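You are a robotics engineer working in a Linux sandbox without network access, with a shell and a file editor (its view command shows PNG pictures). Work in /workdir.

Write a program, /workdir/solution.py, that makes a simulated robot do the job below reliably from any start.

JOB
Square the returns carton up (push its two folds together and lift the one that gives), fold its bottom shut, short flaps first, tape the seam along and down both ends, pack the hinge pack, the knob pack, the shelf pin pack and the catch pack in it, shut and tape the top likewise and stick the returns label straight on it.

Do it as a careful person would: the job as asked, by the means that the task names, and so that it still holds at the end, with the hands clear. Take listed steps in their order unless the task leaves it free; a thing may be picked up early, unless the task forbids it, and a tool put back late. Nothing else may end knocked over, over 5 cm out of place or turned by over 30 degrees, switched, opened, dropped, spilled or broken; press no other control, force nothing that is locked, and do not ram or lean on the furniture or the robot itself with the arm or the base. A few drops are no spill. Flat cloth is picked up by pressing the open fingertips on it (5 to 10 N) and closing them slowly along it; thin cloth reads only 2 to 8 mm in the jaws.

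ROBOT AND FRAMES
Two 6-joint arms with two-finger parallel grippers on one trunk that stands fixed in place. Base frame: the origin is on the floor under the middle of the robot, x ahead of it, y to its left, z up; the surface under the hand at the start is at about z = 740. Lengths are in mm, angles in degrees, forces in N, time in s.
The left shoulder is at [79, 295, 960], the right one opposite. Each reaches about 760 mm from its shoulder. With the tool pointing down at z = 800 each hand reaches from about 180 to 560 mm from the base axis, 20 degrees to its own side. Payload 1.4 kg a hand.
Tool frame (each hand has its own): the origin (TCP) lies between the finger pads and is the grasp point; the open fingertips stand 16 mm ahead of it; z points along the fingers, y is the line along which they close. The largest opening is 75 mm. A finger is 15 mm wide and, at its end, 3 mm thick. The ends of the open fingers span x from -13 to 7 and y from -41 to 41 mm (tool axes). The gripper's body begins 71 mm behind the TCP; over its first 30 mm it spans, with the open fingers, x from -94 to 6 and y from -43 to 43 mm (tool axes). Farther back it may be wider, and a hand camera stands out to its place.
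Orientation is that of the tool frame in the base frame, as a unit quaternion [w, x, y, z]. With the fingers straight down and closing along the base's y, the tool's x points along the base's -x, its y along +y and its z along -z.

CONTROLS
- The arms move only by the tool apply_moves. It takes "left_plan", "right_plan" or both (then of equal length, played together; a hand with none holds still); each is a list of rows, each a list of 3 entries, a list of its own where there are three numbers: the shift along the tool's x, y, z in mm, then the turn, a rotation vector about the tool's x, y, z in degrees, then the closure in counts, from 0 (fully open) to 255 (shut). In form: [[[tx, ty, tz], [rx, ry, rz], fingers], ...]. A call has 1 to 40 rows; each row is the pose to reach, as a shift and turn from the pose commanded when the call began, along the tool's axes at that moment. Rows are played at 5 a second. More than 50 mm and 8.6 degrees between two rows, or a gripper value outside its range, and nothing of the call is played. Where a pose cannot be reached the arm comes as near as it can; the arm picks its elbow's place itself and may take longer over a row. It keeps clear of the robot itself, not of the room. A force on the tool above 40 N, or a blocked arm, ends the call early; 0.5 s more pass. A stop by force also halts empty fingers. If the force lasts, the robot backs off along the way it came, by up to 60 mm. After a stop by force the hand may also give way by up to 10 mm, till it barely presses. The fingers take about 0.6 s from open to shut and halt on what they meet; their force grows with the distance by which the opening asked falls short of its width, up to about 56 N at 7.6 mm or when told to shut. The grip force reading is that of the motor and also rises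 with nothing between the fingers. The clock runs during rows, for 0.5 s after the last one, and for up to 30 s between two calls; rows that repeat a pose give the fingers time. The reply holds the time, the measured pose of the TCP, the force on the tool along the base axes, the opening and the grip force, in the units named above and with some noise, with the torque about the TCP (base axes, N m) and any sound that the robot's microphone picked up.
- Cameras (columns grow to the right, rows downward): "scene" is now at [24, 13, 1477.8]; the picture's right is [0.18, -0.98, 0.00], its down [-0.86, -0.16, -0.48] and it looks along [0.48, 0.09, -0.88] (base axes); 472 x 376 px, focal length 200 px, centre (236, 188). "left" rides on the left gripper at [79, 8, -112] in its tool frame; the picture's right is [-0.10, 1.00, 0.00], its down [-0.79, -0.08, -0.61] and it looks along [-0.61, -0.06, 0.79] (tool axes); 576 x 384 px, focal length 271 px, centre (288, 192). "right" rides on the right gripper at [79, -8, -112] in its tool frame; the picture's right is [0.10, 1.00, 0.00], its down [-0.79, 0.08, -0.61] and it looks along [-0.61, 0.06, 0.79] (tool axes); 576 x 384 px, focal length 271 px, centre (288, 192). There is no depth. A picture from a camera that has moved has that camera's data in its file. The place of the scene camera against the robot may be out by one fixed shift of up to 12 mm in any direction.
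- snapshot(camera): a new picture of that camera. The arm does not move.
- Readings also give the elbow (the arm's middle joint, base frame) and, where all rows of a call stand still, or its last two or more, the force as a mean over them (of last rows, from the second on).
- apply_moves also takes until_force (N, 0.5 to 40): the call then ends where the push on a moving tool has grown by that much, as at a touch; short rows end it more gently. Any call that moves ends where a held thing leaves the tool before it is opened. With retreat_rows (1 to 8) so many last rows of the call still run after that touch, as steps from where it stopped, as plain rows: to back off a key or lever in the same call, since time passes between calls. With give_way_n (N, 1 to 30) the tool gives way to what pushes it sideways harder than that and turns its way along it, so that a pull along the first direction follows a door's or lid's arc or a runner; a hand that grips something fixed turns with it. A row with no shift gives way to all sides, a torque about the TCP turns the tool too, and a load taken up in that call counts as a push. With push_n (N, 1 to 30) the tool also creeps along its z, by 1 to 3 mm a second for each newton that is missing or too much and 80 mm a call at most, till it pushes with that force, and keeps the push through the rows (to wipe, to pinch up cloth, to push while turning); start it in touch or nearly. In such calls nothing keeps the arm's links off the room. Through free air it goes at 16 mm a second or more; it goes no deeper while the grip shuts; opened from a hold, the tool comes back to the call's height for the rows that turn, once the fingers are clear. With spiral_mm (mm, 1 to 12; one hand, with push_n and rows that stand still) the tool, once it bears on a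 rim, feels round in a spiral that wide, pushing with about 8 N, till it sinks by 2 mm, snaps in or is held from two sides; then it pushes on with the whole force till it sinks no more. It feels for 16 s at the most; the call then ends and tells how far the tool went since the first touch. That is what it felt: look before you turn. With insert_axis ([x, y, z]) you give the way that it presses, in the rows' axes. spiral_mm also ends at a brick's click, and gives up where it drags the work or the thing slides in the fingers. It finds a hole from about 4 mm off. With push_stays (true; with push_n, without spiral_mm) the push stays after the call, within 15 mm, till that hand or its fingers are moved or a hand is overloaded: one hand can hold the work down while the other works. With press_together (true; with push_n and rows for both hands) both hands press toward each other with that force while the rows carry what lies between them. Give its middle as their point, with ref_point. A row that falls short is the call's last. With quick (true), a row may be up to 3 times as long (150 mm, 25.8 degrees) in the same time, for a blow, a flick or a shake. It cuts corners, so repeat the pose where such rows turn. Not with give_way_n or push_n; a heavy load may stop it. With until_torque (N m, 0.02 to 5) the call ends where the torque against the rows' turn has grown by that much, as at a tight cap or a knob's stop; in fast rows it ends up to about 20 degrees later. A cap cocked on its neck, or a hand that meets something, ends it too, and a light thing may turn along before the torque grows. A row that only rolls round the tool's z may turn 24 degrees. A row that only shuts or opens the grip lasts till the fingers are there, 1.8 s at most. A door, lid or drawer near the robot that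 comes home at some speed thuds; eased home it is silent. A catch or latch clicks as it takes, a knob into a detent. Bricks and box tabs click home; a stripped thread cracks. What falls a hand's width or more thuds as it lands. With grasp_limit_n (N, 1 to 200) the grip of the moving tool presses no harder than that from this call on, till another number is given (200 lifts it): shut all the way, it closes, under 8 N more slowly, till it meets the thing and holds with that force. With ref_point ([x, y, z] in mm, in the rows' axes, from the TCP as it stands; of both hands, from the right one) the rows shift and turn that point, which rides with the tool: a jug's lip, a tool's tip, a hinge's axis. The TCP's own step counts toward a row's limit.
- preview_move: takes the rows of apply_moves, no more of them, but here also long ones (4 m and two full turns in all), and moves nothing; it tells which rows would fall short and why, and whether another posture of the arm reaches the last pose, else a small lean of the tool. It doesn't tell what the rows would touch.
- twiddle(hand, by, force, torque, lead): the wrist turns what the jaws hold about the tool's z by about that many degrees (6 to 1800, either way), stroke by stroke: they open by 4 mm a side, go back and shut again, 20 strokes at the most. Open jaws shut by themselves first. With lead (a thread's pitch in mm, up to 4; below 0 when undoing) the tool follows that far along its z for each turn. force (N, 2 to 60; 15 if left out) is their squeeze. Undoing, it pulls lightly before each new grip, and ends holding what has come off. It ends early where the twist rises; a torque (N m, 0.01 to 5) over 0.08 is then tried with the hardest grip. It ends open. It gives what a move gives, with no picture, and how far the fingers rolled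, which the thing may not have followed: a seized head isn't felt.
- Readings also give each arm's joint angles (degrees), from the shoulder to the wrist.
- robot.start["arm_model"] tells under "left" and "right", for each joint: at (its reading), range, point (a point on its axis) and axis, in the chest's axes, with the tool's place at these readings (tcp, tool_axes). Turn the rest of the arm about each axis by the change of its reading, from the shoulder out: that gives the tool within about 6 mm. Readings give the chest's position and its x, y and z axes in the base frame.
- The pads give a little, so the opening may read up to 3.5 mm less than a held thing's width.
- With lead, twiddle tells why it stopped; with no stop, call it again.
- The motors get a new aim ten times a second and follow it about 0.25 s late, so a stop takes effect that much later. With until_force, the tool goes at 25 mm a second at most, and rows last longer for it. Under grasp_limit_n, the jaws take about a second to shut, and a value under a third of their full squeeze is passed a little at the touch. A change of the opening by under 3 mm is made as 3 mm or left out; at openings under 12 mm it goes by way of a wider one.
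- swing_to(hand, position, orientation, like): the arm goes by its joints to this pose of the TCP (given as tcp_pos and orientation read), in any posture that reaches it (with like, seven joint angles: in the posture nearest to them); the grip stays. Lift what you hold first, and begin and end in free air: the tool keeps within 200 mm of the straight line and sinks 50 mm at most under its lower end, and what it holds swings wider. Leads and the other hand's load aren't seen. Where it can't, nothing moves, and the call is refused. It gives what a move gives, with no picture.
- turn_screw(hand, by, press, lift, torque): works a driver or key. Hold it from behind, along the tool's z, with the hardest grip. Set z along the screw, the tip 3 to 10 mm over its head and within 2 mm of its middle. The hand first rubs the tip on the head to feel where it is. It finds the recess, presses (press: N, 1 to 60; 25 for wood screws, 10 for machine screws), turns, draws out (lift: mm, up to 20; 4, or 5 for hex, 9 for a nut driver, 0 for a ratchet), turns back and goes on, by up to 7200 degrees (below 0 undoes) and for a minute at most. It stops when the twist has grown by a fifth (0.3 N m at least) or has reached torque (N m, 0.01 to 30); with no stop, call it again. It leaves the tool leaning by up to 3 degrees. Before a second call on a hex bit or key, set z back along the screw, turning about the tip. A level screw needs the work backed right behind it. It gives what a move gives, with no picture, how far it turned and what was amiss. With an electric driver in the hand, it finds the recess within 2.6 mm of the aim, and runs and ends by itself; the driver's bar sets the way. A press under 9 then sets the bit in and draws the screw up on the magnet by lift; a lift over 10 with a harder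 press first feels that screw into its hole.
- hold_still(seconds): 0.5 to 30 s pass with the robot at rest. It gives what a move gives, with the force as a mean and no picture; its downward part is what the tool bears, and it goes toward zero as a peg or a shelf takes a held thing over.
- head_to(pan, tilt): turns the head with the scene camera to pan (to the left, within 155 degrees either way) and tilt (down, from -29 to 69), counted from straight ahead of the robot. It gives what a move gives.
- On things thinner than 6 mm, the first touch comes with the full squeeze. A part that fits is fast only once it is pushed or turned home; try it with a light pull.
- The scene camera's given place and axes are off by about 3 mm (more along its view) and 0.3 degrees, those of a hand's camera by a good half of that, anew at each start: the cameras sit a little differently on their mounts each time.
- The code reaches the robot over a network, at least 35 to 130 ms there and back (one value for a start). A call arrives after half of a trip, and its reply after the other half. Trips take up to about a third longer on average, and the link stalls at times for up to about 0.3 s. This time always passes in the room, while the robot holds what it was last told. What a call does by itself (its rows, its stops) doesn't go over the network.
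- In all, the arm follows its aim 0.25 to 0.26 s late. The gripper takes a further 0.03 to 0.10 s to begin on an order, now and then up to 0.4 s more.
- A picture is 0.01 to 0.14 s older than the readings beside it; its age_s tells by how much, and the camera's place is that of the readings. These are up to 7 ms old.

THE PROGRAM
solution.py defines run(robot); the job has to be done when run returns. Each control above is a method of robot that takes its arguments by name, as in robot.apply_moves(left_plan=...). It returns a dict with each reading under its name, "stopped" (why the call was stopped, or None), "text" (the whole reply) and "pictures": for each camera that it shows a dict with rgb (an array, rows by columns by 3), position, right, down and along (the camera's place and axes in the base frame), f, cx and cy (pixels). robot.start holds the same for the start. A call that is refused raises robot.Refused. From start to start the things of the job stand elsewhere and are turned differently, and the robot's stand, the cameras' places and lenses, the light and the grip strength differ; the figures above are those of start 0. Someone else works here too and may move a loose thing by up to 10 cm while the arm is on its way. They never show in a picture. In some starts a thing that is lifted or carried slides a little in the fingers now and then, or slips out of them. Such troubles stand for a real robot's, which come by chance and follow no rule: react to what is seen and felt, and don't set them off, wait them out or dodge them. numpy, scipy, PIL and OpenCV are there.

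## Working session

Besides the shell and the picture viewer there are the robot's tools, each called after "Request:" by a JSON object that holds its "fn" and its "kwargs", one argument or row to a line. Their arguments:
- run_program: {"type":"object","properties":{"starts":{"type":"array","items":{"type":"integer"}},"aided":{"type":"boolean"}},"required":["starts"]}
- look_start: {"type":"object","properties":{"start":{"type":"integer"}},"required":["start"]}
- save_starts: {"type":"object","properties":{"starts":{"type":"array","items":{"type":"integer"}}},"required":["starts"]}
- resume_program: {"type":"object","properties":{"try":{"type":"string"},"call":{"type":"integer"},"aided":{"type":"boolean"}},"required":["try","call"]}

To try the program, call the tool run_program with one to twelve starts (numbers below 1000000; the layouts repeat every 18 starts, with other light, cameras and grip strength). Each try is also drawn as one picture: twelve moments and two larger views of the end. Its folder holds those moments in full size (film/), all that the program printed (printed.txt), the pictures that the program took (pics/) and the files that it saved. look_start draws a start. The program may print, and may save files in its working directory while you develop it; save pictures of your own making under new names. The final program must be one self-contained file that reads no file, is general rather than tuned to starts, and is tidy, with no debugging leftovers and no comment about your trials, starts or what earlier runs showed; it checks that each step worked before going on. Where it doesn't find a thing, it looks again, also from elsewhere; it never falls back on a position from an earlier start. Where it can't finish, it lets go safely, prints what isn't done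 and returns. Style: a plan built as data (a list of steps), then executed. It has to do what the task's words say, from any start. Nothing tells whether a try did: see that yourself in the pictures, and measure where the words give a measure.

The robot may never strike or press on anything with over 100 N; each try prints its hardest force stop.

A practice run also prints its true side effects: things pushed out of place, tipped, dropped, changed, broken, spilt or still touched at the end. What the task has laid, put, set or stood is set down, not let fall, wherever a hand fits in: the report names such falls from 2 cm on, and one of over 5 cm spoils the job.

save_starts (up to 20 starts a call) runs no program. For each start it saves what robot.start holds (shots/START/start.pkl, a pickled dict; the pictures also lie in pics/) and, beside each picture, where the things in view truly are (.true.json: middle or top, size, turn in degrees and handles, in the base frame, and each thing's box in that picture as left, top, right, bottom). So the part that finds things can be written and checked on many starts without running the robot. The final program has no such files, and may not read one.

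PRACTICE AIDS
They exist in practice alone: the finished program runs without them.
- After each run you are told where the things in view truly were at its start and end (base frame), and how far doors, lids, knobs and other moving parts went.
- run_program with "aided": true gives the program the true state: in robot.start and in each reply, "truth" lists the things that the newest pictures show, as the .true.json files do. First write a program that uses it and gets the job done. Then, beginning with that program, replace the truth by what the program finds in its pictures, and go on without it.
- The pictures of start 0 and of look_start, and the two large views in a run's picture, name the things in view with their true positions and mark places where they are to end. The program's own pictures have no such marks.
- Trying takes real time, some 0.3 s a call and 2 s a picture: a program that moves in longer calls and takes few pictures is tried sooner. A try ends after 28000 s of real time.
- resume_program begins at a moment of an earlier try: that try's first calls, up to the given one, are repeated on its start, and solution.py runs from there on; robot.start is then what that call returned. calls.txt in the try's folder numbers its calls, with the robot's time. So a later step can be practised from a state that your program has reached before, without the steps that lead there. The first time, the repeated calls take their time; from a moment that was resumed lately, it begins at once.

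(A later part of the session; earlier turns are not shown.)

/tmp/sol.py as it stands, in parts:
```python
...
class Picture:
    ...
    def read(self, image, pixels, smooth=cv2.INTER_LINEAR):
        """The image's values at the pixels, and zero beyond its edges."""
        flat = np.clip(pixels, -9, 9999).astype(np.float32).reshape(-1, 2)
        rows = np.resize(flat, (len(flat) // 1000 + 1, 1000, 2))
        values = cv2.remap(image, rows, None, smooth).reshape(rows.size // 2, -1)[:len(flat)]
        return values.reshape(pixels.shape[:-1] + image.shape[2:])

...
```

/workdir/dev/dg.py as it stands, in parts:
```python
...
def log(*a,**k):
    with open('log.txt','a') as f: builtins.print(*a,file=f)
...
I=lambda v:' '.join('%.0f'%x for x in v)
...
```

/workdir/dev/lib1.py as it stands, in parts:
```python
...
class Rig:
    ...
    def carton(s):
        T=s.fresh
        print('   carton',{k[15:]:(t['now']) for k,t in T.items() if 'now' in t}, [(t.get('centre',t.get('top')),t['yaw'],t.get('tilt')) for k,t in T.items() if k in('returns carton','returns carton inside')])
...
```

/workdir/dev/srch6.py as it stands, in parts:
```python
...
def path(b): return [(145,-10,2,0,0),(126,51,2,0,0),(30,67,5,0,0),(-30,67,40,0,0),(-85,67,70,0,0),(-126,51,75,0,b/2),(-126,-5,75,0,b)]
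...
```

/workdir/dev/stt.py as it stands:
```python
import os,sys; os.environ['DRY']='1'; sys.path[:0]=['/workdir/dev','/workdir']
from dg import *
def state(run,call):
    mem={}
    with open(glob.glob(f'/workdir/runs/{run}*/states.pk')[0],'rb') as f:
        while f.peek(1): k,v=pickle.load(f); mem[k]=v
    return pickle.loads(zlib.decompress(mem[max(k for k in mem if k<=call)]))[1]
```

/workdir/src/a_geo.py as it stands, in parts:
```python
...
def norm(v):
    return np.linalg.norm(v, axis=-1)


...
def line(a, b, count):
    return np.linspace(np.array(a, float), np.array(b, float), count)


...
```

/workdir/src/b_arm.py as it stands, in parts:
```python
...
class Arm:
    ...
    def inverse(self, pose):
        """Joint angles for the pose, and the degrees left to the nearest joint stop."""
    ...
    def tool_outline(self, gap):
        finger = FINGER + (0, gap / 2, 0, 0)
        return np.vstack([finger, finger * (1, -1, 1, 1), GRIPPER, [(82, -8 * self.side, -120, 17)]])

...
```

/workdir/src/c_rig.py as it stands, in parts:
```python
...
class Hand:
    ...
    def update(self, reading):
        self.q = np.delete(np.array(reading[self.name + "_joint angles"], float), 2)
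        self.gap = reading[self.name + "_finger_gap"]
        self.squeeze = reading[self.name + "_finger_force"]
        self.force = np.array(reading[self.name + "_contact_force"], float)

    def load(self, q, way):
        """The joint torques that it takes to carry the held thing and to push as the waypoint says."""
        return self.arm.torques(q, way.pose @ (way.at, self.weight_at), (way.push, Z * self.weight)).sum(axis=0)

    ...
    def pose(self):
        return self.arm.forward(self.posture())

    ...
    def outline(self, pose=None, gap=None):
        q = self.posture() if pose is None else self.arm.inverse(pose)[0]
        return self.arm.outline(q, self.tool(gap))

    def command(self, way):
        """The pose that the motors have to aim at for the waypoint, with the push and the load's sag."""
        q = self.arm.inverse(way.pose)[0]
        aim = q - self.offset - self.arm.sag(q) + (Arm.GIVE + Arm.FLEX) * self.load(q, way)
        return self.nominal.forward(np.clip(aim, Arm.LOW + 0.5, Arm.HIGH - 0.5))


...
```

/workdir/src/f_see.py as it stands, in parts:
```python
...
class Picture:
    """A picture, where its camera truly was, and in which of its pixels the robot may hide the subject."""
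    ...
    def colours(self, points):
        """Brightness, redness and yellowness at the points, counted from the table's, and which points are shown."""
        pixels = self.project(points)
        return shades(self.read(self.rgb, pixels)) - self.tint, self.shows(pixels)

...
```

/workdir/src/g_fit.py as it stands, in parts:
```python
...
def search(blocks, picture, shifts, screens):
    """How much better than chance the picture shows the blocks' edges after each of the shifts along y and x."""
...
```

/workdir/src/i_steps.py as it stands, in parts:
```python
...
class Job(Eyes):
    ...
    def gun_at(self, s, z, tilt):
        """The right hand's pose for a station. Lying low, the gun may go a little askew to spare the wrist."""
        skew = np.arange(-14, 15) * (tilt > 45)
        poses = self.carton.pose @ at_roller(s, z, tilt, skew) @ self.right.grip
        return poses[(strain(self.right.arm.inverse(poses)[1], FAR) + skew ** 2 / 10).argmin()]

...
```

```bash
cd /workdir; cat > /tmp/an6.py <<'EOF'
import sys,re,glob; sys.path.insert(0,'/workdir/dev')
from stt import *
def show(run,c,tag,sts):
    S=state(run,c); g=Job.__new__(Job); vars(g).update(S); R,L=g.right,g.left
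    ql=L.nominal.inverse(L.sent)[0]; bl=L.nominal.outline(ql,L.arm.tool_outline(0)); n=len(L.arm.tool_outline(0))
    o=f'{run[-3:]} {c} {tag} ql {I(ql)}'
    for s in sts:
        at=R.grip.inv()@Gun.ROLLER
        cm=R.command(Way(g.gun_at(*s[:3]),0,g.carton.pose.R@vec(s[3],0,0),at)); qr=R.nominal.inverse(cm)[0]
        br=R.nominal.outline(qr,R.arm.tool_outline(22)); d=norm(bl[:,None,:3]-br[:,:3])-bl[:,None,3]-br[:,3]
        k=np.argsort(d,axis=None)[:3]; o+=' | '+' '.join(f'{d.flat[x]:.0f}({x//d.shape[1]-n},{x%d.shape[1]-n})' for x in k)
    print(o)
for run in sorted(glob.glob('/workdir/runs/133*')):
    Lg=open(run+'/log.txt').read()
    for m in re.finditer(r'(\d+) roll true [^\n]*aim -1[34]\d \S+ [34]\d [^\n]*\n      slip',Lg):
        c=int(m.group(1)); seg=Lg[m.end():m.end()+1100]; seg=seg.split('snap')[0]
        h=re.search(r'(halt|STOP) (\d+)',seg)
        S=[k for k in range(c+3,c+9) if state(run.split('/')[-1],k)['left'].aim.push.any()]
        if S: show(run.split('/')[-1],S[0],'HIT@%d'%(int(h.group(2))-S[0]) if h else 'ok   ',[(-126,36,85,7),(-126,20,78,7),(-126,4,70,7),(-126,4,70,2)])
EOF
python3 /tmp/an6.py
```

```text
101 249 HIT@1 ql 45 35 69 59 87 2 | 2(-1,8) 3(-1,9) 15(7,4) | -2(-1,9) 3(-1,8) 11(-1,10) | -5(-1,9) -1(-1,10) 8(-1,8) | -0(-1,9) 4(-1,10) 12(-1,8)
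101 332 HIT@1 ql 46 31 78 48 81 -10 | -8(-1,-1) 7(-1,10) 8(-1,9) | -5(-1,-1) 3(-1,10) 10(-1,9) | 2(-1,10) 2(-1,11) 4(-1,-1) | 5(-1,-1) 7(-1,10) 8(-1,11)
105 281 ok    ql 46 31 76 50 73 -22 | 9(-1,-1) 15(8,4) 17(7,4) | 5(-1,-1) 14(8,4) 17(7,4) | 3(-1,-1) 17(8,4) 21(7,4) | 7(-1,-1) 18(8,4) 21(7,4)
105 646 ok    ql 41 51 73 22 88 75 | 3(6,4) 7(5,4) 9(7,4) | 6(6,4) 10(5,4) 13(7,4) | 15(6,4) 17(5,4) 21(7,4) | 16(6,4) 18(5,4) 23(7,4)
106 274 ok    ql 44 34 76 47 67 -25 | 8(-1,-1) 22(7,4) 22(8,4) | 10(-1,-1) 24(-1,-2) 25(8,4) | 14(-1,-1) 22(-1,-2) 22(-1,-3) | 8(-1,-1) 19(6,14) 21(-1,-2)
106 687 ok    ql 35 54 65 33 59 -40 | 33(5,4) 40(6,4) 46(1,14) | 37(5,4) 37(5,14) 40(1,14) | 22(5,14) 30(6,14) 35(2,14) | 18(5,14) 28(6,14) 28(2,14)
t75 292 ok    ql 49 34 80 42 72 28 | 2(-1,-1) 21(-1,9) 27(-1,8) | -2(-1,-1) 20(5,14) 20(6,14) | -6(-1,-1) 7(6,14) 10(5,14) | 3(-1,-1) 4(6,14) 6(5,14)
t75 646 ok    ql 41 46 77 28 83 26 | 20(5,4) 21(6,4) 31(7,4) | 21(5,4) 22(6,4) 31(7,4) | 25(5,4) 26(6,4) 35(7,4) | 26(5,4) 27(1,14) 28(6,4)
t97 261 ok    ql 46 33 79 44 71 -14 | 9(-1,-1) 24(7,4) 26(8,4) | 9(-1,-1) 24(-2,-1) 24(-1,-2) | 11(6,14) 13(5,14) 13(-1,-1) | 5(-1,-1) 6(6,14) 7(5,14)
t97 360 ok    ql 45 30 89 30 65 -26 | 27(8,4) 31(7,4) 31(9,4) | 24(7,14) 27(6,14) 29(-1,-104) | 8(7,14) 13(8,14) 14(6,14) | 4(7,14) 9(6,14) 11(8,14)
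t97 824 ok    ql 38 51 70 32 85 28 | 20(5,4) 23(6,4) 34(7,4) | 21(5,4) 24(6,4) 36(7,4) | 26(5,4) 29(6,4) 30(6,8) | 27(5,4) 31(5,8) 31(6,8)
t98 248 ok    ql 45 32 80 44 87 64 | 15(7,4) 15(8,4) 21(-1,5) | 16(8,4) 17(7,4) 25(9,4) | 20(7,8) 21(8,4) 21(8,8) | 20(7,8) 22(7,9) 22(8,8)
t98 659 ok    ql 39 53 63 40 94 70 | 12(5,4) 15(6,4) 27(7,4) | 15(5,4) 18(6,4) 29(7,4) | 22(5,4) 24(6,4) 27(5,14) | 22(5,14) 23(5,4) 26(6,4)
t99 325 ok    ql 50 20 101 31 89 53 | 28(-1,-1) 32(0,14) 33(-1,9) | 20(-1,-1) 32(-1,9) 36(1,14) | 10(-1,-1) 23(7,14) 24(6,14) | 22(-1,-1) 22(6,14) 22(7,14)
t99 730 HIT@7 ql 35 58 61 42 66 60 | 26(1,14) 29(5,4) 35(1,13) | 18(1,14) 25(2,14) 28(1,13) | 11(2,14) 12(1,14) 13(5,14) | 3(2,14) 4(1,14) 10(5,14)
t99 820 ok    ql 39 48 80 19 68 -48 | 25(5,4) 25(6,4) 34(7,4) | 29(5,4) 30(6,4) 38(7,4) | 29(6,14) 31(5,14) 37(7,14) | 26(6,14) 27(5,14) 36(7,14)
```

```bash
cd /workdir; cat dev/mos.py | head -20; ls runs/133_start97/pics | sed -n 1,400p | awk -F_ '$1>=275 && $1<=303' | tr '\n' ' '; ls runs/133_start97/pics | wc -l; ls runs/133_start97/pics | head -3;  sed -n 280,296p runs/133_start97/calls.txt | cut -c1-100
```

```text
# mos.py out files... : mosaic, 2 columns
import sys,cv2,numpy as np
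ims=[cv2.resize(cv2.imread(f),(576,384)) for f in sys.argv[1:]]
ims+=[0*ims[0]]*(len(ims)%2)
cv2.imwrite('/tmp/a.png',np.vstack([np.hstack(ims[k:k+2]) for k in range(0,len(ims),2)]))
275_scene.json 275_scene.png 277_scene.json 277_scene.png 279_scene.json 279_scene.png 280_scene.json 280_scene.png 281_right.json 281_right.png 285_scene.json 285_scene.png 287_scene.json 287_scene.png 289_scene.json 289_scene.png 291_scene.json 291_scene.png 298_scene.json 298_scene.png 299_right.json 299_right.png 794
000_left.json
000_left.png
000_right.json
280 496.6 s apply_moves
281 498.4 s apply_moves
282 503.3 s apply_moves
283 504.1 s apply_moves
284 504.2 s snapshot
285 504.6 s snapshot
286 509.1 s apply_moves
287 509.2 s snapshot
288 514.7 s apply_moves
289 516.3 s apply_moves
290 516.4 s snapshot
291 520.3 s apply_moves
292 525.8 s apply_moves
293 527.6 s apply_moves
294 527.7 s snapshot
295 529.0 s apply_moves
296 530.2 s apply_moves
```

```bash
cd /workdir; python3 - <<'EOF'
import glob,json
for f in sorted(glob.glob('runs/133_start97/pics/*_left.json')):
    j=json.load(open(f)); n=int(f.split('/')[-1][:3])
    if 200<n<400: print(n,[round(x) for x in j['position']],[round(x,1) for x in j['along']],j.get('clock',''))
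EOF
```

```text
208 [328, 105, 931] [0.4, -0.8, 0.4] 
210 [328, 105, 931] [0.4, -0.8, 0.4] 
214 [485, -9, 945] [0.2, -0.9, 0.4] 
222 [399, -25, 1028] [0.6, -0.8, -0.1] 
225 [399, -25, 1028] [0.6, -0.8, -0.1] 
239 [408, 61, 1054] [0.1, -1.0, -0.2] 
244 [409, 61, 977] [0.1, -1.0, -0.3] 
246 [409, 61, 977] [0.1, -1.0, -0.3] 
309 [414, 109, 1026] [-0.3, -0.8, -0.5] 
312 [407, 128, 982] [0.4, -0.8, -0.4] 
337 [415, 55, 1044] [0.1, -1.0, -0.2] 
342 [415, 63, 967] [0.1, -1.0, -0.2] 
344 [415, 63, 967] [0.1, -1.0, -0.2] 
```

```bash
cd /workdir/runs/133_start97/pics; ls | awk -F_ '$1>=395 && $1<=440 && /left.png/' | tr '\n' ' '; python3 /workdir/dev/mos.py 309_left.png 312_left.png
```

```text
409_left.png 411_left.png 419_left.png 
```

View /tmp/a.png

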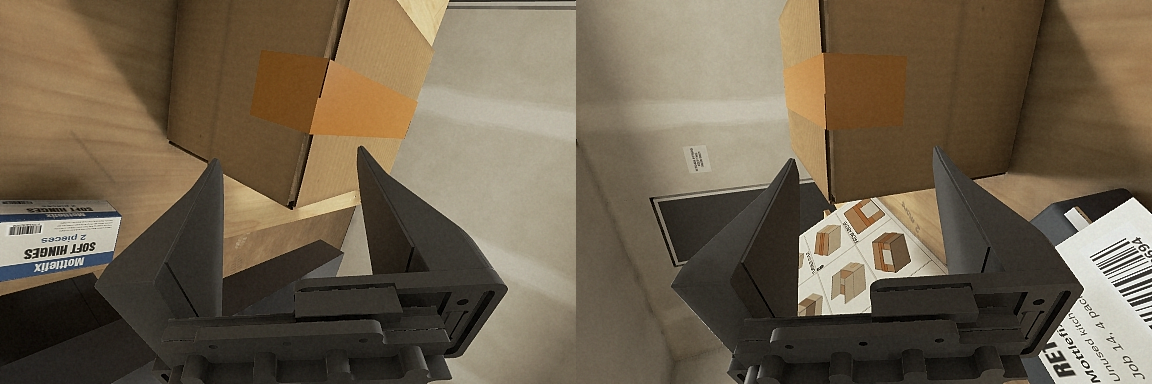

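```bash
cd /workdir; sed -n 1,75p src/f_see.py; cat > /tmp/an7.py <<'EOF'
import sys,re,glob,json; sys.path.insert(0,'/workdir/dev')
from stt import *
def pic(run,n,cam,g):
    j=json.load(open(f'/workdir/runs/{run}/pics/{n:03d}_{cam}.json')); j['rgb']=cv2.imread(f'/workdir/runs/{run}/pics/{n:03d}_{cam}.png')[:,:,::-1].copy()
    return Picture(j,cam,g,None)
if __name__=='__main__':
  ims=[]
  for n,c in((309,286),(312,289)):
    S=state('133_start97',c); g=Job.__new__(Job); vars(g).update(S); p=pic('133_start97',n,'left',g)
    st=line((-114, 0, 42), (-114, 0, 22), 3); across=np.outer((-9, -3, 3, 9, -58, -46, 46, 58), Y); P=g.carton.pose@(st[:,None]+across)
    col,sh=p.colours(P); print(np.round(col[...,1],2),sh)
EOF
python3 /tmp/an7.py
```

```text
from e_plan import *


# ---------------------------------------------------------------- pictures

DIRECTIONS = 12
OPPONENTS = np.float32([[0.33, 1.2, 0], [0.33, -1.2, 1], [0.33, 0, -1]])


def shades(rgb):
    return np.log(np.float32(rgb) + 12) @ OPPONENTS


def nudged(pose, change):
    """The pose after a shift and a turn along its own axes."""
    return pose @ Pose(change[:3], from_rotvec(change[3:]))


class Picture:
    """A picture, where its camera truly was, and in which of its pixels the robot may hide the subject."""

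    def __init__(self, shot, camera, rig, subject):
        self.rgb, self.camera, self.f = shot["rgb"], camera, shot["f"]
        self.centre = vec(shot["cx"], shot["cy"]) - 0.5
        told = np.column_stack([shot["right"], shot["down"], shot["along"]])
        self.told = Pose(shot["position"], Rotation.from_matrix(told).as_matrix())
        self.hand = dict(zip(HANDS, rig.hands)).get(camera)
        if self.hand:
            self.q = self.hand.posture() - self.hand.offset
            self.mount = self.hand.nominal.forward(self.hand.q).inv() @ self.told
        self.pose = nudged(self.hand.pose() @ self.mount if self.hand else self.told, rig.lenses[camera])
        self.tint = rig.tints[camera]
        self.clear = np.ones(self.rgb.shape[:2], np.uint8)
        self.hide(TRUNK[0].balls(60), 5)
        for hand in rig.hands:
            between_pads = hand is self.hand and subject is not None and subject is hand.thing
            for balls in hand.arm.parts(hand.posture(), hand.gap)[2 * between_pads:]:
                self.hide(balls, 3 if hand is self.hand else 10)

    def project(self, points):
        seen = (points - self.pose.p) @ self.pose.R
        return self.centre + self.f * seen[..., :2] / np.maximum(seen[..., 2:], 1e-3)

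    def hide(self, balls, margin):
        ring = self.pose.R @ rot(Z, np.arange(0, 360, 45)) @ X
        points = (balls[:, None, :3] + ring * (1.1 * balls[:, None, 3:] + margin)).reshape(-1, 3)
        points = points[(points - self.pose.p) @ self.pose.R[:, 2] > 12]
        if len(points):
            cv2.fillConvexPoly(self.clear, cv2.convexHull(self.project(points).astype(np.int32)), 0)

    def read(self, image, pixels, smooth=cv2.INTER_LINEAR):
        """The image's values at the pixels, and zero beyond its edges."""
        flat = np.clip(pixels, -9, 9999).astype(np.float32).reshape(-1, 2)
        rows = np.resize(flat, (len(flat) // 1000 + 1, 1000, 2))
        values = cv2.remap(image, rows, None, smooth).reshape(rows.size // 2, -1)[:len(flat)]
        return values.reshape(pixels.shape[:-1] + image.shape[2:])

    def shows(self, pixels):
        return self.read(self.clear, pixels, cv2.INTER_NEAREST) > 0

    def colours(self, points):
        """Brightness, redness and yellowness at the points, counted from the table's, and which points are shown."""
        pixels = self.project(points)
        return shades(self.read(self.rgb, pixels)) - self.tint, self.shows(pixels)

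    def halved(self):
        small = copy.copy(self)
        vars(small).pop("edges", None), vars(small).pop("wide_edges", None)
        small.rgb, small.clear = cv2.pyrDown(self.rgb), self.clear[::2, ::2].copy()
        small.f, small.centre = self.f / 2, self.centre / 2
        return small

    def coarse(self, point, size):
        """The picture shrunk till a pixel covers about that size at the point."""
[[ 0.2  0.3  0.3  0.3  0.1  0.1  0.  -0.2]
 [ 0.3  0.3  0.3  0.2  0.1  0.1  0.1 -0.2]
 [ 0.3  0.3  0.3  0.3  0.1  0.1  0.1 -0.2]] [[ True  True  True  True  True  True  True False]
 [ True  True  True  True  True  True  True False]
 [ True  True  True  True  True  True  True False]]
[[ 0.3  0.3  0.2  0.2 -0.2  0.1  0.1  0.1]
 [ 0.2  0.2  0.3  0.2 -0.2  0.1  0.1  0.1]
 [ 0.2  0.2  0.3  0.2 -0.2  0.1  0.1  0. ]] [[ True  True  True  True False  True  True  True]
 [ True  True  True  True False  True  True  True]
 [ True  True  True  True False  True  True  True]]
```

```bash
cd /workdir; sed -n '/STEP 2/,/look 157/p' runs/133_start68/log.txt | cut -c1-200; echo ======; sed -n '/STEP 2/,/STEP 3/p' runs/132_start68/log.txt | cut -c1-200
```

```text
STEP 2 square the carton up 51
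   look 52 s 0.80 carton 369 -90 746 y-86 [88 0 0 0 0] moved 1 0
   look 57 slr 0.76 carton 368 -91 746 y-86 [88 0 0 0 0] ERR 1 0 0|-1 -0 -0 [-0 0 0 0 0] moved 1 0
   look 65 slr 0.71 carton 409 -192 746 y-94 [88 0 0 0 0] ERR 2 1 1|-1 0 -0 [0 0 0 0 0] moved 9 0
== slide at call 65, clock 145, real 268, cpu 40
   look 70 slr 0.74 carton 407 -193 746 y-94 [88 0 0 0 0] ERR 1 0 0|-1 0 -0 [0 0 0 0 0] moved 1 0
   ## floor -11.5 -2.3 1.1 sole [23.3  1.5 -2.4] F -0 0 9 | -1 0 15
   ## floor slack [-8.8 -2.3 -2.2] F -5 4 10 | 1 -7 3
[85] l p=394 18 756 e=-0 -1 0|-0 0 -0 F=2 -1 1 g=0/36 q=32 38 121 -20 72 26
[85] r p=379 -235 915 e=0 1 -0|0 0 -0 F=0 -1 0 g=10/0 q=2 20 97 59 76 7
    STOP 85 stopped in row 4 (left hand): the force on the tool passed its limit at 40 N (the readings are from after the stop); the commanded pose is now the measured one
square the carton up: a move was cut short: stopped in row 4 (left hand): the force on the tool passed its limit at 40 N (the readings are from after the stop); the commanded pose is now the measured 
    anchor left 1 -2 9 -> -1 -2 -4 False
    anchor right 2 2 -3 -> -2 1 -3 False
   look 94 s 0.71 carton 377 -150 785 y-99 [57 0 0 0 0] moved 65 5
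   ## floor leans 54:0.75 -3:0.40 14:0.34 23:0.33 42:0.55 54:0.75 54:0.75 F -0 0 0 | -0 -1 1
   look 103 lrs 0.75 carton 375 -149 789 y-99 [54 0 0 0 0] moved 5 0
== recovered at call 103, clock 225, real 374, cpu 49
   look 104 s 0.76 carton 377 -150 785 y-99 [57 0 0 0 0] moved 5 0
== slide at call 104, clock 225, real 376, cpu 49
   look 109 slr 0.77 carton 374 -149 788 y-99 [54 0 0 0 0] ERR -1 -0 -3|-1 0 -0 [-1 0 0 -0 -1] moved 5 0
   ## floor -14.3 -4.4 -1.6 sole [25.8  0.2 -2.7] F 1 0 9 | -0 -0 3
   look 122 slr 0.73 carton 376 -148 789 y-99 [55 0 0 0 0] ERR 0 -1 -1|-1 0 0 [0 0 0 -0 0] moved 77 0
square the carton up: the carton has not stayed square
   look 129 s 0.76 carton 378 -148 784 y-99 [57 0 0 0 0] moved 5 0
   ## floor leans 54:0.76 -3:0.42 14:0.35 28:0.35 42:0.55 54:0.76 54:0.76 F -0 -0 -1 | -1 0 -1
   look 138 lrs 0.76 carton 376 -148 789 y-99 [54 0 0 0 0] moved 5 1
== recovered at call 138, clock 316, real 473, cpu 68
   look 139 s 0.76 carton 378 -148 784 y-99 [57 0 0 0 0] moved 5 1
== slide at call 139, clock 316, real 476, cpu 69
   look 144 slr 0.77 carton 374 -147 788 y-99 [54 0 0 0 0] ERR -1 -0 -2|-1 0 -0 [-1 0 0 -0 -1] moved 6 0
   ## floor -15.0 -4.8 -2.2 sole [26.2 -1.3 -3.6] F 1 0 7 | 0 1 1
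   look 157 slr 0.73 carton 376 -147 789 y-98 [55 0 0 0 0] ERR 0 -1 -1|-1 0 0 [0 0 0 -0 0] moved 79 1
======
STEP 2 square the carton up 51
   look 52 s 0.80 carton 369 -90 746 y-86 [88 0 0 0 0] moved 1 0
   look 57 slr 0.76 carton 369 -90 746 y-86 [88 0 0 0 0] ERR 0 0 0|-1 -0 -0 [-0 0 0 0 0] moved 1 0
   look 65 slr 0.72 carton 411 -193 746 y-95 [88 0 0 0 0] ERR 2 1 1|-1 0 -0 [0 0 0 0 0] moved 7 1
== slide at call 65, clock 146, real 272, cpu 40
   look 70 slr 0.74 carton 410 -194 746 y-95 [88 0 0 0 0] ERR 1 0 0|-1 0 -0 [0 0 0 0 0] moved 2 0
   ## floor -11.9 -1.5 1.6 sole [23.   2.2 -2.4] F -1 2 11 | 4 -4 16
   ## floor slack [-8.5 -2.7 -1.7] F -1 3 10 | 1 -7 5
   look 91 slr 0.76 carton 417 -122 823 y-96 [4 0 0 0 0] ERR -1 -2 0|-1 0 0 [0 0 0 0 0] moved 5 1
== square at call 91, clock 200, real 364, cpu 42
STEP 3 stand it bottom up 91
```

```bash
cd /workdir/runs/133_start68; python3 - <<'EOF'
import pickle,sys,cv2,numpy as np
sys.path.insert(0,'/workdir/dev')
from stt import *
ims=[]
for n in (109,122):
    d=pickle.load(open(f'look{n}.pk','rb'))
    for p in d['pictures']: ims.append(cv2.resize(p.rgb[:,:,::-1],(480,340)))
cv2.imwrite('/tmp/a.png',np.vstack([np.hstack(ims[:3]),np.hstack(ims[3:])]))
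for c in list(range(74,86))+list(range(109,120)):
    S=state('133_start68',c); L,R=S['left'],S['right']
    print(c,'L',I(L.pose()@HEEL),'aim',I(L.aim.pose@HEEL),'F',I(L.force),'| R',I(R.pose()@EDGE),'aim',I(R.aim.pose@EDGE),'F',I(R.force))
EOF
```

```text
74 L 393 16 740 aim 393 15 741 F -5 4 10 | R 368 -360 747 aim 371 -354 749 F 1 -7 3
75 L 392 17 739 aim 393 15 741 F 2 9 8 | R 372 -363 746 aim 370 -360 749 F -3 -6 2
76 L 392 18 739 aim 393 15 741 F 1 11 6 | R 373 -363 753 aim 370 -359 760 F -0 -11 -2
77 L 392 18 738 aim 393 15 741 F 1 15 8 | R 372 -363 754 aim 370 -359 760 F 1 -18 -1
78 L 393 19 737 aim 393 15 741 F 3 21 10 | R 372 -363 756 aim 370 -359 763 F 0 -23 -0
79 L 394 19 738 aim 393 15 741 F 3 16 6 | R 373 -359 774 aim 370 -355 782 F 2 -17 0
80 L 394 19 737 aim 393 15 741 F 2 12 7 | R 374 -348 805 aim 371 -345 811 F -1 -16 2
81 L 394 18 738 aim 393 15 741 F -2 10 7 | R 374 -324 846 aim 372 -331 846 F -1 -5 0
82 L 394 18 739 aim 393 15 741 F 2 6 6 | R 375 -295 874 aim 374 -301 875 F 2 -4 0
83 L 395 18 739 aim 393 15 741 F -2 5 5 | R 377 -259 892 aim 377 -264 894 F -0 -2 -2
84 L 394 17 740 aim 393 15 741 F -0 5 4 | R 381 -217 903 aim 380 -220 903 F -3 -2 -0
85 L 394 12 740 aim 394 13 739 F 2 -1 1 | R 381 -224 902 aim 381 -225 902 F 0 -1 0
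109 L 380 48 783 aim 380 46 785 F -1 0 1 | R 324 -334 870 aim 323 -331 871 F -1 2 0
110 L 377 46 763 aim 377 44 763 F 0 1 2 | R 319 -332 855 aim 320 -329 855 F 1 1 2
111 L 374 50 742 aim 377 44 748 F 1 0 9 | R 320 -331 832 aim 320 -329 831 F -0 -0 3
112 L 366 43 744 aim 374 50 742 F 0 1 0 | R 324 -280 854 aim 325 -294 850 F 2 -2 -1
113 L 368 43 745 aim 374 50 742 F -2 0 1 | R 332 -254 880 aim 330 -264 878 F 0 -1 -1
114 L 369 43 745 aim 374 50 742 F -1 1 1 | R 339 -218 898 aim 336 -227 897 F -2 -0 -2
115 L 369 45 743 aim 374 50 742 F 0 -0 3 | R 347 -177 909 aim 343 -184 907 F -2 -1 -1
116 L 367 33 746 aim 372 38 743 F 1 0 -1 | R 347 -146 896 aim 349 -144 899 F -3 -1 0
117 L 396 157 939 aim 390 157 942 F 1 0 -2 | R 347 -146 897 aim 349 -144 899 F -2 -1 0
118 L 391 158 939 aim 390 157 942 F 1 1 -1 | R 359 -76 853 aim 361 -71 856 F -3 -0 0
119 L 392 158 939 aim 390 157 942 F 1 -0 -0 | R 332 -256 956 aim 332 -254 957 F -1 -1 -2
```

View /tmp/a.png

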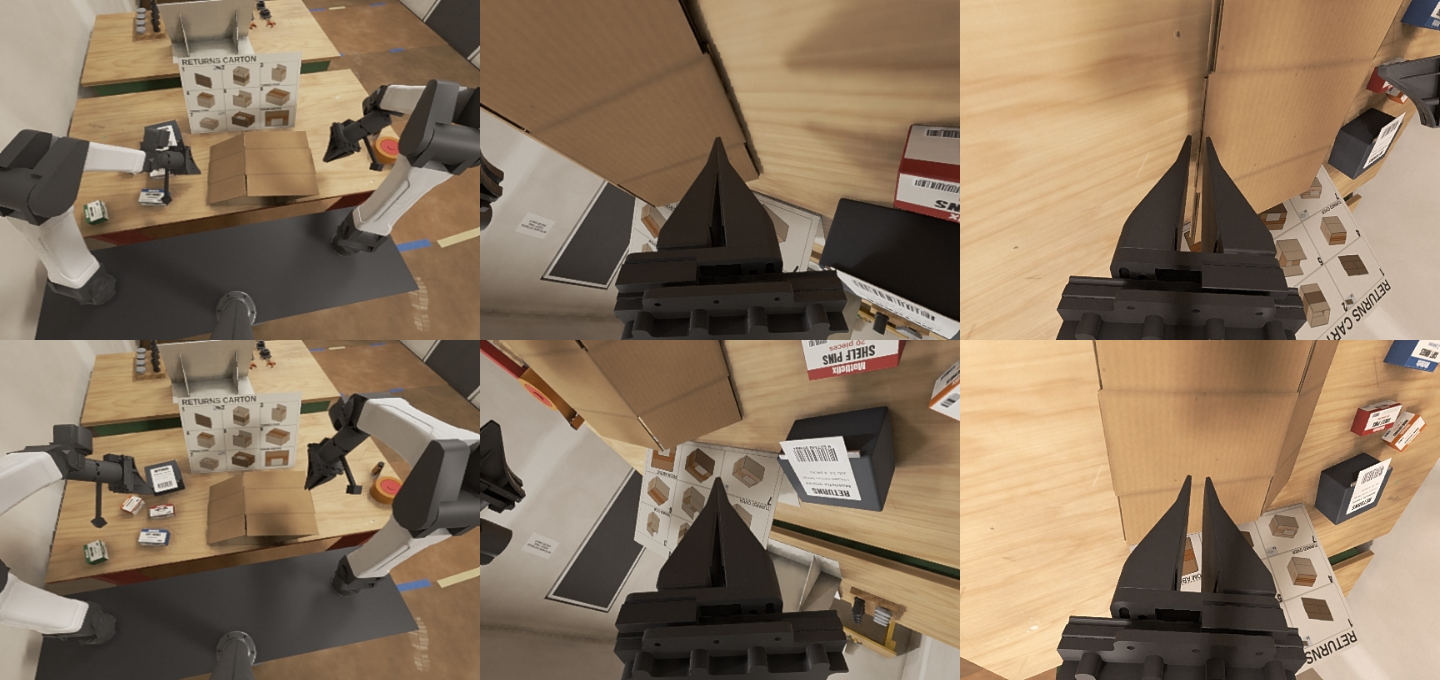

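```bash
cd /workdir/runs/133_start101; sed -n '/look 381/,$p' log.txt | cut -c1-170 | grep -v "^==" | head -50; python3 - <<'EOF'
import pickle,sys,cv2,numpy as np
sys.path.insert(0,'/workdir/dev')
from stt import *
ims=[]
for n in (357,369,381):
    d=pickle.load(open(f'look{n}.pk','rb'))
    for p in d['pictures'][:2]: ims.append(cv2.resize(p.rgb[:,:,::-1],(576,420)))
ims=ims[:3]+ims[4:5]
cv2.imwrite('/tmp/a.png',np.vstack([np.hstack(ims[:2]),np.hstack(ims[2:])]))
EOF
```

```text
   look 381 sr 0.73 tape g 535 -173 789 y121 ERR -0 1 -0|60 -68 -17 tilt90 moved 0 0
tape the bottom: the right hand has missed the tape gun
   look 390 s 0.70 carton 489 -413 876 y-96 [1 86 85 115 106] moved 15 4
  CLOSER 1 move the tape gun
  grip r move the tape gun: cost 189 room 9 9 9 9 27 27 27 27 29 clear 4 5 3 5 44 49 49 49 44
   look 393 sr 0.29 tape g 535 -173 789 y121 ERR -0 2 -0|60 -68 -16 tilt90 moved 1 0
   look 395 s 0.78 tape g 535 -173 789 y122 moved 0 1
  CLOSER 1 move the tape gun
  grip r move the tape gun: cost 196 room 8 8 8 8 27 27 27 27 29 clear 2 2 2 5 44 49 49 49 44
   look 398 sr 0.75 tape g 536 -173 789 y121 ERR 0 1 -0|60 -68 -17 tilt90 moved 0 1
tape the bottom: the right hand has missed the tape gun
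   look 407 s 0.68 carton 493 -417 876 y-92 [1 85 85 116 107] moved 6 4
  CLOSER 1 move the tape gun
  grip r move the tape gun: cost 189 room 8 8 8 8 27 27 27 27 28 clear 4 4 3 5 44 49 49 49 44
   look 410 sr 0.31 tape g 536 -173 789 y121 ERR 0 1 -0|60 -67 -16 tilt90 moved 0 0
   look 412 s 0.78 tape g 535 -173 789 y122 moved 0 0
  CLOSER 1 move the tape gun
  grip r move the tape gun: cost 192 room 8 8 8 8 27 27 27 27 28 clear 3 3 3 5 44 49 49 49 44
   look 415 sr 0.32 tape g 536 -173 789 y121 ERR 1 1 -0|60 -67 -16 tilt90 moved 1 0
   look 417 s 0.76 tape g 535 -173 789 y121 moved 0 0
  CLOSER 1 move the tape gun
  grip r move the tape gun: cost 190 room 8 8 8 8 27 27 27 27 28 clear 3 3 3 5 44 49 49 49 44
   look 420 sr 0.75 tape g 535 -173 789 y121 ERR 0 1 -0|60 -67 -16 tilt90 moved 0 0
tape the bottom: the right hand has missed the tape gun
   look 429 s 0.67 carton 500 -434 877 y-79 [1 85 86 119 109] moved 19 13
  CLOSER 1 move the tape gun
  grip r move the tape gun: cost 188 room 8 8 8 8 27 27 27 27 32 clear 3 3 3 11 20 22 32 40 44
   look 432 sr 0.74 tape g 536 -174 789 y121 ERR 0 1 -0|60 -67 -16 tilt90 moved 0 0
tape the bottom: the right hand has missed the tape gun
   look 441 s 0.65 carton 505 -438 878 y-75 [0 83 85 120 111] moved 7 4
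  CLOSER 1 move the tape gun
  grip r move the tape gun: cost 194 room 8 8 8 8 27 27 27 27 29 clear 2 2 2 11 44 49 49 49 44
   look 444 sr 0.75 tape g 536 -173 789 y122 ERR 0 1 -0|60 -67 -16 tilt90 moved 0 0
tape the bottom: the right hand has missed the tape gun
   look 453 s 0.65 carton 502 -440 878 y-73 [1 86 86 120 112] moved 4 1
  grip r move the tape gun: cost 181 room 8 8 8 8 27 27 27 27 32 clear 5 5 5 12 16 18 28 36 40
   look 456 sr 0.48 tape g 548 -169 789 y124 ERR -2 -3 -0|69 -60 -24 tilt90 moved 13 2
   look 458 s 0.77 tape g 550 -165 789 y133 moved 16 11
  grip r move the tape gun: cost 174 room 41 39 38 36 25 30 34 38 9 clear 13 17 19 19 4 4 4 3 12
   look 461 sr 0.44 tape g 549 -165 789 y132 ERR 0 1 -0|73 -54 -17 tilt90 moved 1 1
   look 463 s 0.77 tape g 549 -165 789 y133 moved 0 0
  grip r move the tape gun: cost 174 room 41 39 38 36 25 30 34 38 9 clear 13 17 19 19 4 4 4 3 12
   look 466 sr 0.47 tape g 549 -165 789 y132 ERR 0 1 -0|72 -54 -17 tilt90 moved 0 1
   look 468 s 0.74 tape g 550 -165 789 y133 moved 0 0
  grip r move the tape gun: cost 174 room 41 39 38 36 25 30 34 38 9 clear 13 17 19 19 4 4 4 3 12
   look 471 sr 0.44 tape g 549 -165 789 y133 ERR -0 1 -0|73 -54 -17 tilt90 moved 0 0
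   look 473 s 0.77 tape g 550 -165 789 y133 moved 0 0
  grip r move the tape gun: cost 174 room 41 39 38 36 25 30 34 38 9 clear 13 17 19 19 4 4 4 3 12
   look 476 sr 0.44 tape g 550 -165 789 y133 ERR 0 1 -0|73 -54 -17 tilt90 moved 0 1
   look 478 s 0.74 tape g 549 -165 789 y133 moved 0 0
```

View /tmp/a.png

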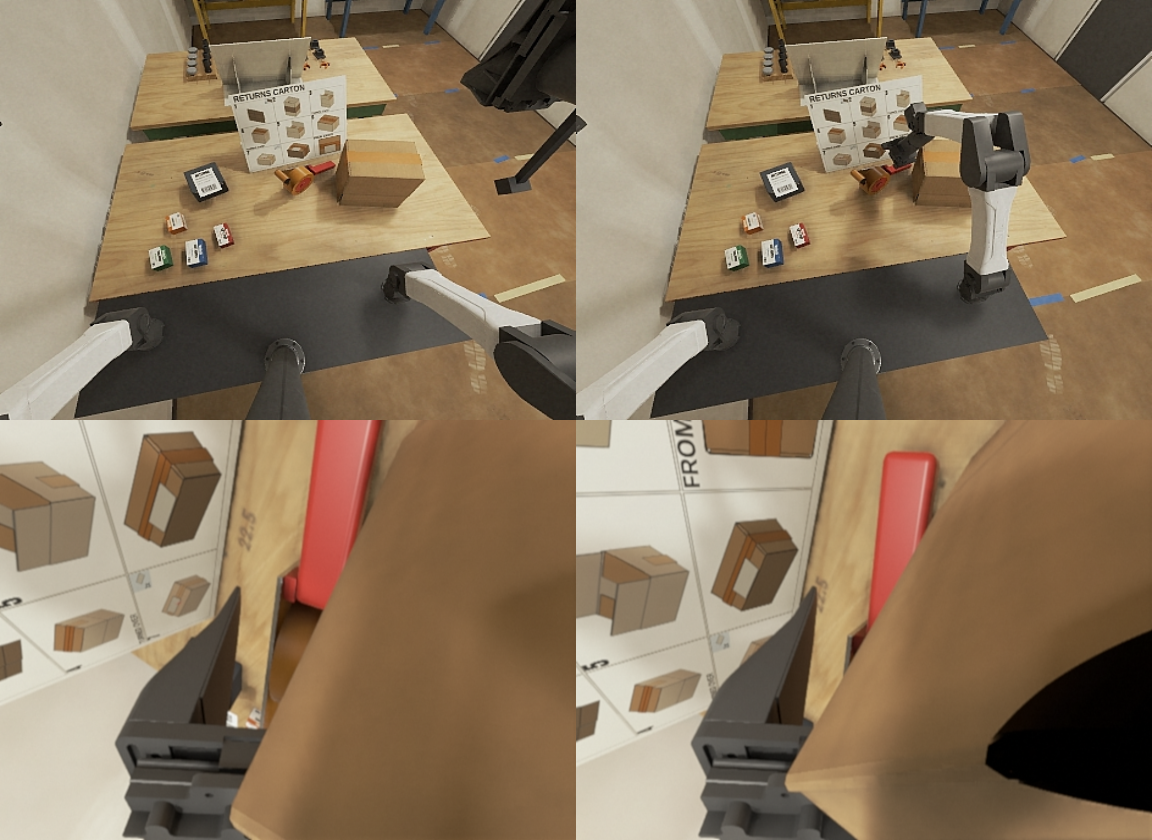

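```bash
cd /workdir/runs/133_start101; python3 - <<'EOF'
import pickle,sys,cv2,numpy as np
sys.path.insert(0,'/workdir/dev')
from stt import *
for c in [347,348,349,350,351,352,353,354,355,356,367,370,371,372,382,383,421,422,433,434]:
    S=state('133_start101',c); L,R=S['left'],S['right']; g=S['gun']
    print(c,'R',I(R.pose().p),'e',I(R.pose().p-R.aim.pose.p),'z',I(R.pose().R[:,2]*10),'F',I(R.force),'gap %.1f %.0f'%(R.gap,R.squeeze),'w',g.width,g.roll,'in gun',I(g.pose.inv()@R.pose().p))
EOF
ls film | head -20
```

```text
347 R 455 120 958 e -0 -22 10 z 10 -1 -0 F 3 4 -6 gap 21.8 52 w 22 0 in gun -46 -19 5
348 R 435 117 1080 e 0 0 0 z 10 -0 -0 F -1 -1 -1 gap 0.0 38 w 22 0 in gun -44 -18 5
349 R 435 117 1080 e -0 -0 0 z 10 -0 -0 F -0 -1 -1 gap 0.0 37 w 22 0 in gun -43 -17 6
350 R 434 118 1080 e -1 1 -1 z 10 -0 -0 F 1 -1 -1 gap 16.1 0 w 22 0 in gun -43 -18 6
351 R 434 118 1080 e -1 1 -1 z 10 -0 -0 F -1 -0 0 gap 16.1 0 w 22 0 in gun -43 -18 6
352 R 375 120 1078 e 0 2 -3 z 10 -0 -0 F 1 4 0 gap 16.1 0 w 22 0 in gun -46 -21 65
353 R 375 119 1078 e 0 1 -3 z 10 -0 -0 F 2 4 0 gap 16.1 0 w 22 0 in gun -46 -21 65
354 R 375 119 1078 e 0 1 -3 z 10 -0 -0 F 2 4 0 gap 16.1 0 w 22 0 in gun -46 -21 65
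355 R 285 -307 1307 e 1 -2 6 z 10 -0 -2 F -1 1 1 gap 16.1 0 w 22 0 in gun 71 448 161
356 R 285 -307 1307 e 1 -2 6 z 10 -0 -2 F -1 1 1 gap 16.1 0 w 22 0 in gun 71 448 161
367 R 570 -233 849 e -1 2 2 z 2 4 -9 F 0 0 1 gap 48.9 0 w 33 -90 in gun -43 -81 2
370 R 614 -245 819 e 43 -9 33 z 4 4 -8 F 1 -2 19 gap 48.9 0 w 33 -90 in gun -84 -65 -30
371 R 614 -245 819 e 44 -9 33 z 4 4 -8 F 2 -1 18 gap 0.0 36 w 33 -90 in gun -84 -65 -30
372 R 615 -245 819 e 44 -9 33 z 4 4 -8 F 2 -2 18 gap 0.0 35 w 33 -90 in gun -84 -65 -31
382 R 623 -267 811 e 39 -8 35 z 5 2 -9 F 2 -2 19 gap 48.9 0 w 33 -90 in gun -109 -66 -27
383 R 623 -268 812 e 40 -9 35 z 5 2 -9 F 1 -2 19 gap 0.0 36 w 33 -90 in gun -110 -67 -27
421 R 622 -251 816 e 45 -4 35 z 4 4 -8 F 3 -0 19 gap 48.9 0 w 33 -90 in gun -94 -66 -34
422 R 624 -251 817 e 47 -4 36 z 4 4 -8 F 1 -0 19 gap 0.0 37 w 33 -90 in gun -95 -67 -35
433 R 621 -250 818 e 44 -3 36 z 4 4 -8 F 3 1 20 gap 48.9 0 w 33 -90 in gun -92 -67 -33
434 R 624 -249 818 e 46 -2 37 z 4 4 -8 F 2 -0 18 gap 0.0 39 w 33 -90 in gun -92 -67 -36
00_0s.png
01_437s.png
02_534s.png
03_586s.png
04_675s.png
05_803s.png
06_854s.png
07_933s.png
08_992s.png
09_1080s.png
10_1122s.png
11_1157s.png
```

```bash
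cd /workdir; grep -n "TEXT 3[3-6][0-9]\|between" runs/133_start101/log.txt | cut -c1-200 | tail; grep -h -B3 "left the tool; the" runs/13[23]*/log.txt | grep "^\[" | cut -c1-100
```

```text
[871] r p=304 -698 823 e=-0 -0 -0|-0 0 -0 F=-1 0 -1 g=0/45 q=-66 48 73 58 85 95
[920] r p=328 -691 864 e=-0 0 -0|0 0 -0 F=-1 -1 1 g=0/45 q=-62 42 73 57 86 91
[938] r p=322 -753 831 e=-0 0 -0|0 0 -0 F=0 -1 -1 g=0/44 q=-66 51 66 44 59 -61
[40] r p=333 -527 829 e=-0 0 -0|0 0 -0 F=-1 -0 -2 g=0/40 q=-49 17 123 21 58 -64
[266] r p=466 -441 1019 e=-0 0 -0|0 0 -0 F=0 0 0 g=0/35 q=-25 -5 119 4 81 25
[702] r p=263 25 834 e=0 0 0|0 0 0 F=-2 -3 0 g=31/0 q=57 33 93 45 92 12
[348] r p=435 117 1080 e=0 0 0|0 -0 -0 F=-1 -1 -1 g=0/38 q=63 37 78 -22 153 -45
[446] r p=253 38 836 e=0 0 0|0 0 0 F=-0 0 -2 g=27/0 q=63 40 82 56 89 -24
[481] r p=360 -1 834 e=0 0 0|0 0 0 F=1 1 0 g=27/0 q=56 42 83 56 100 -82
[256] r p=310 -696 824 e=-0 -0 -0|-0 0 0 F=0 -0 -3 g=0/42 q=-64 47 72 58 90 93
```

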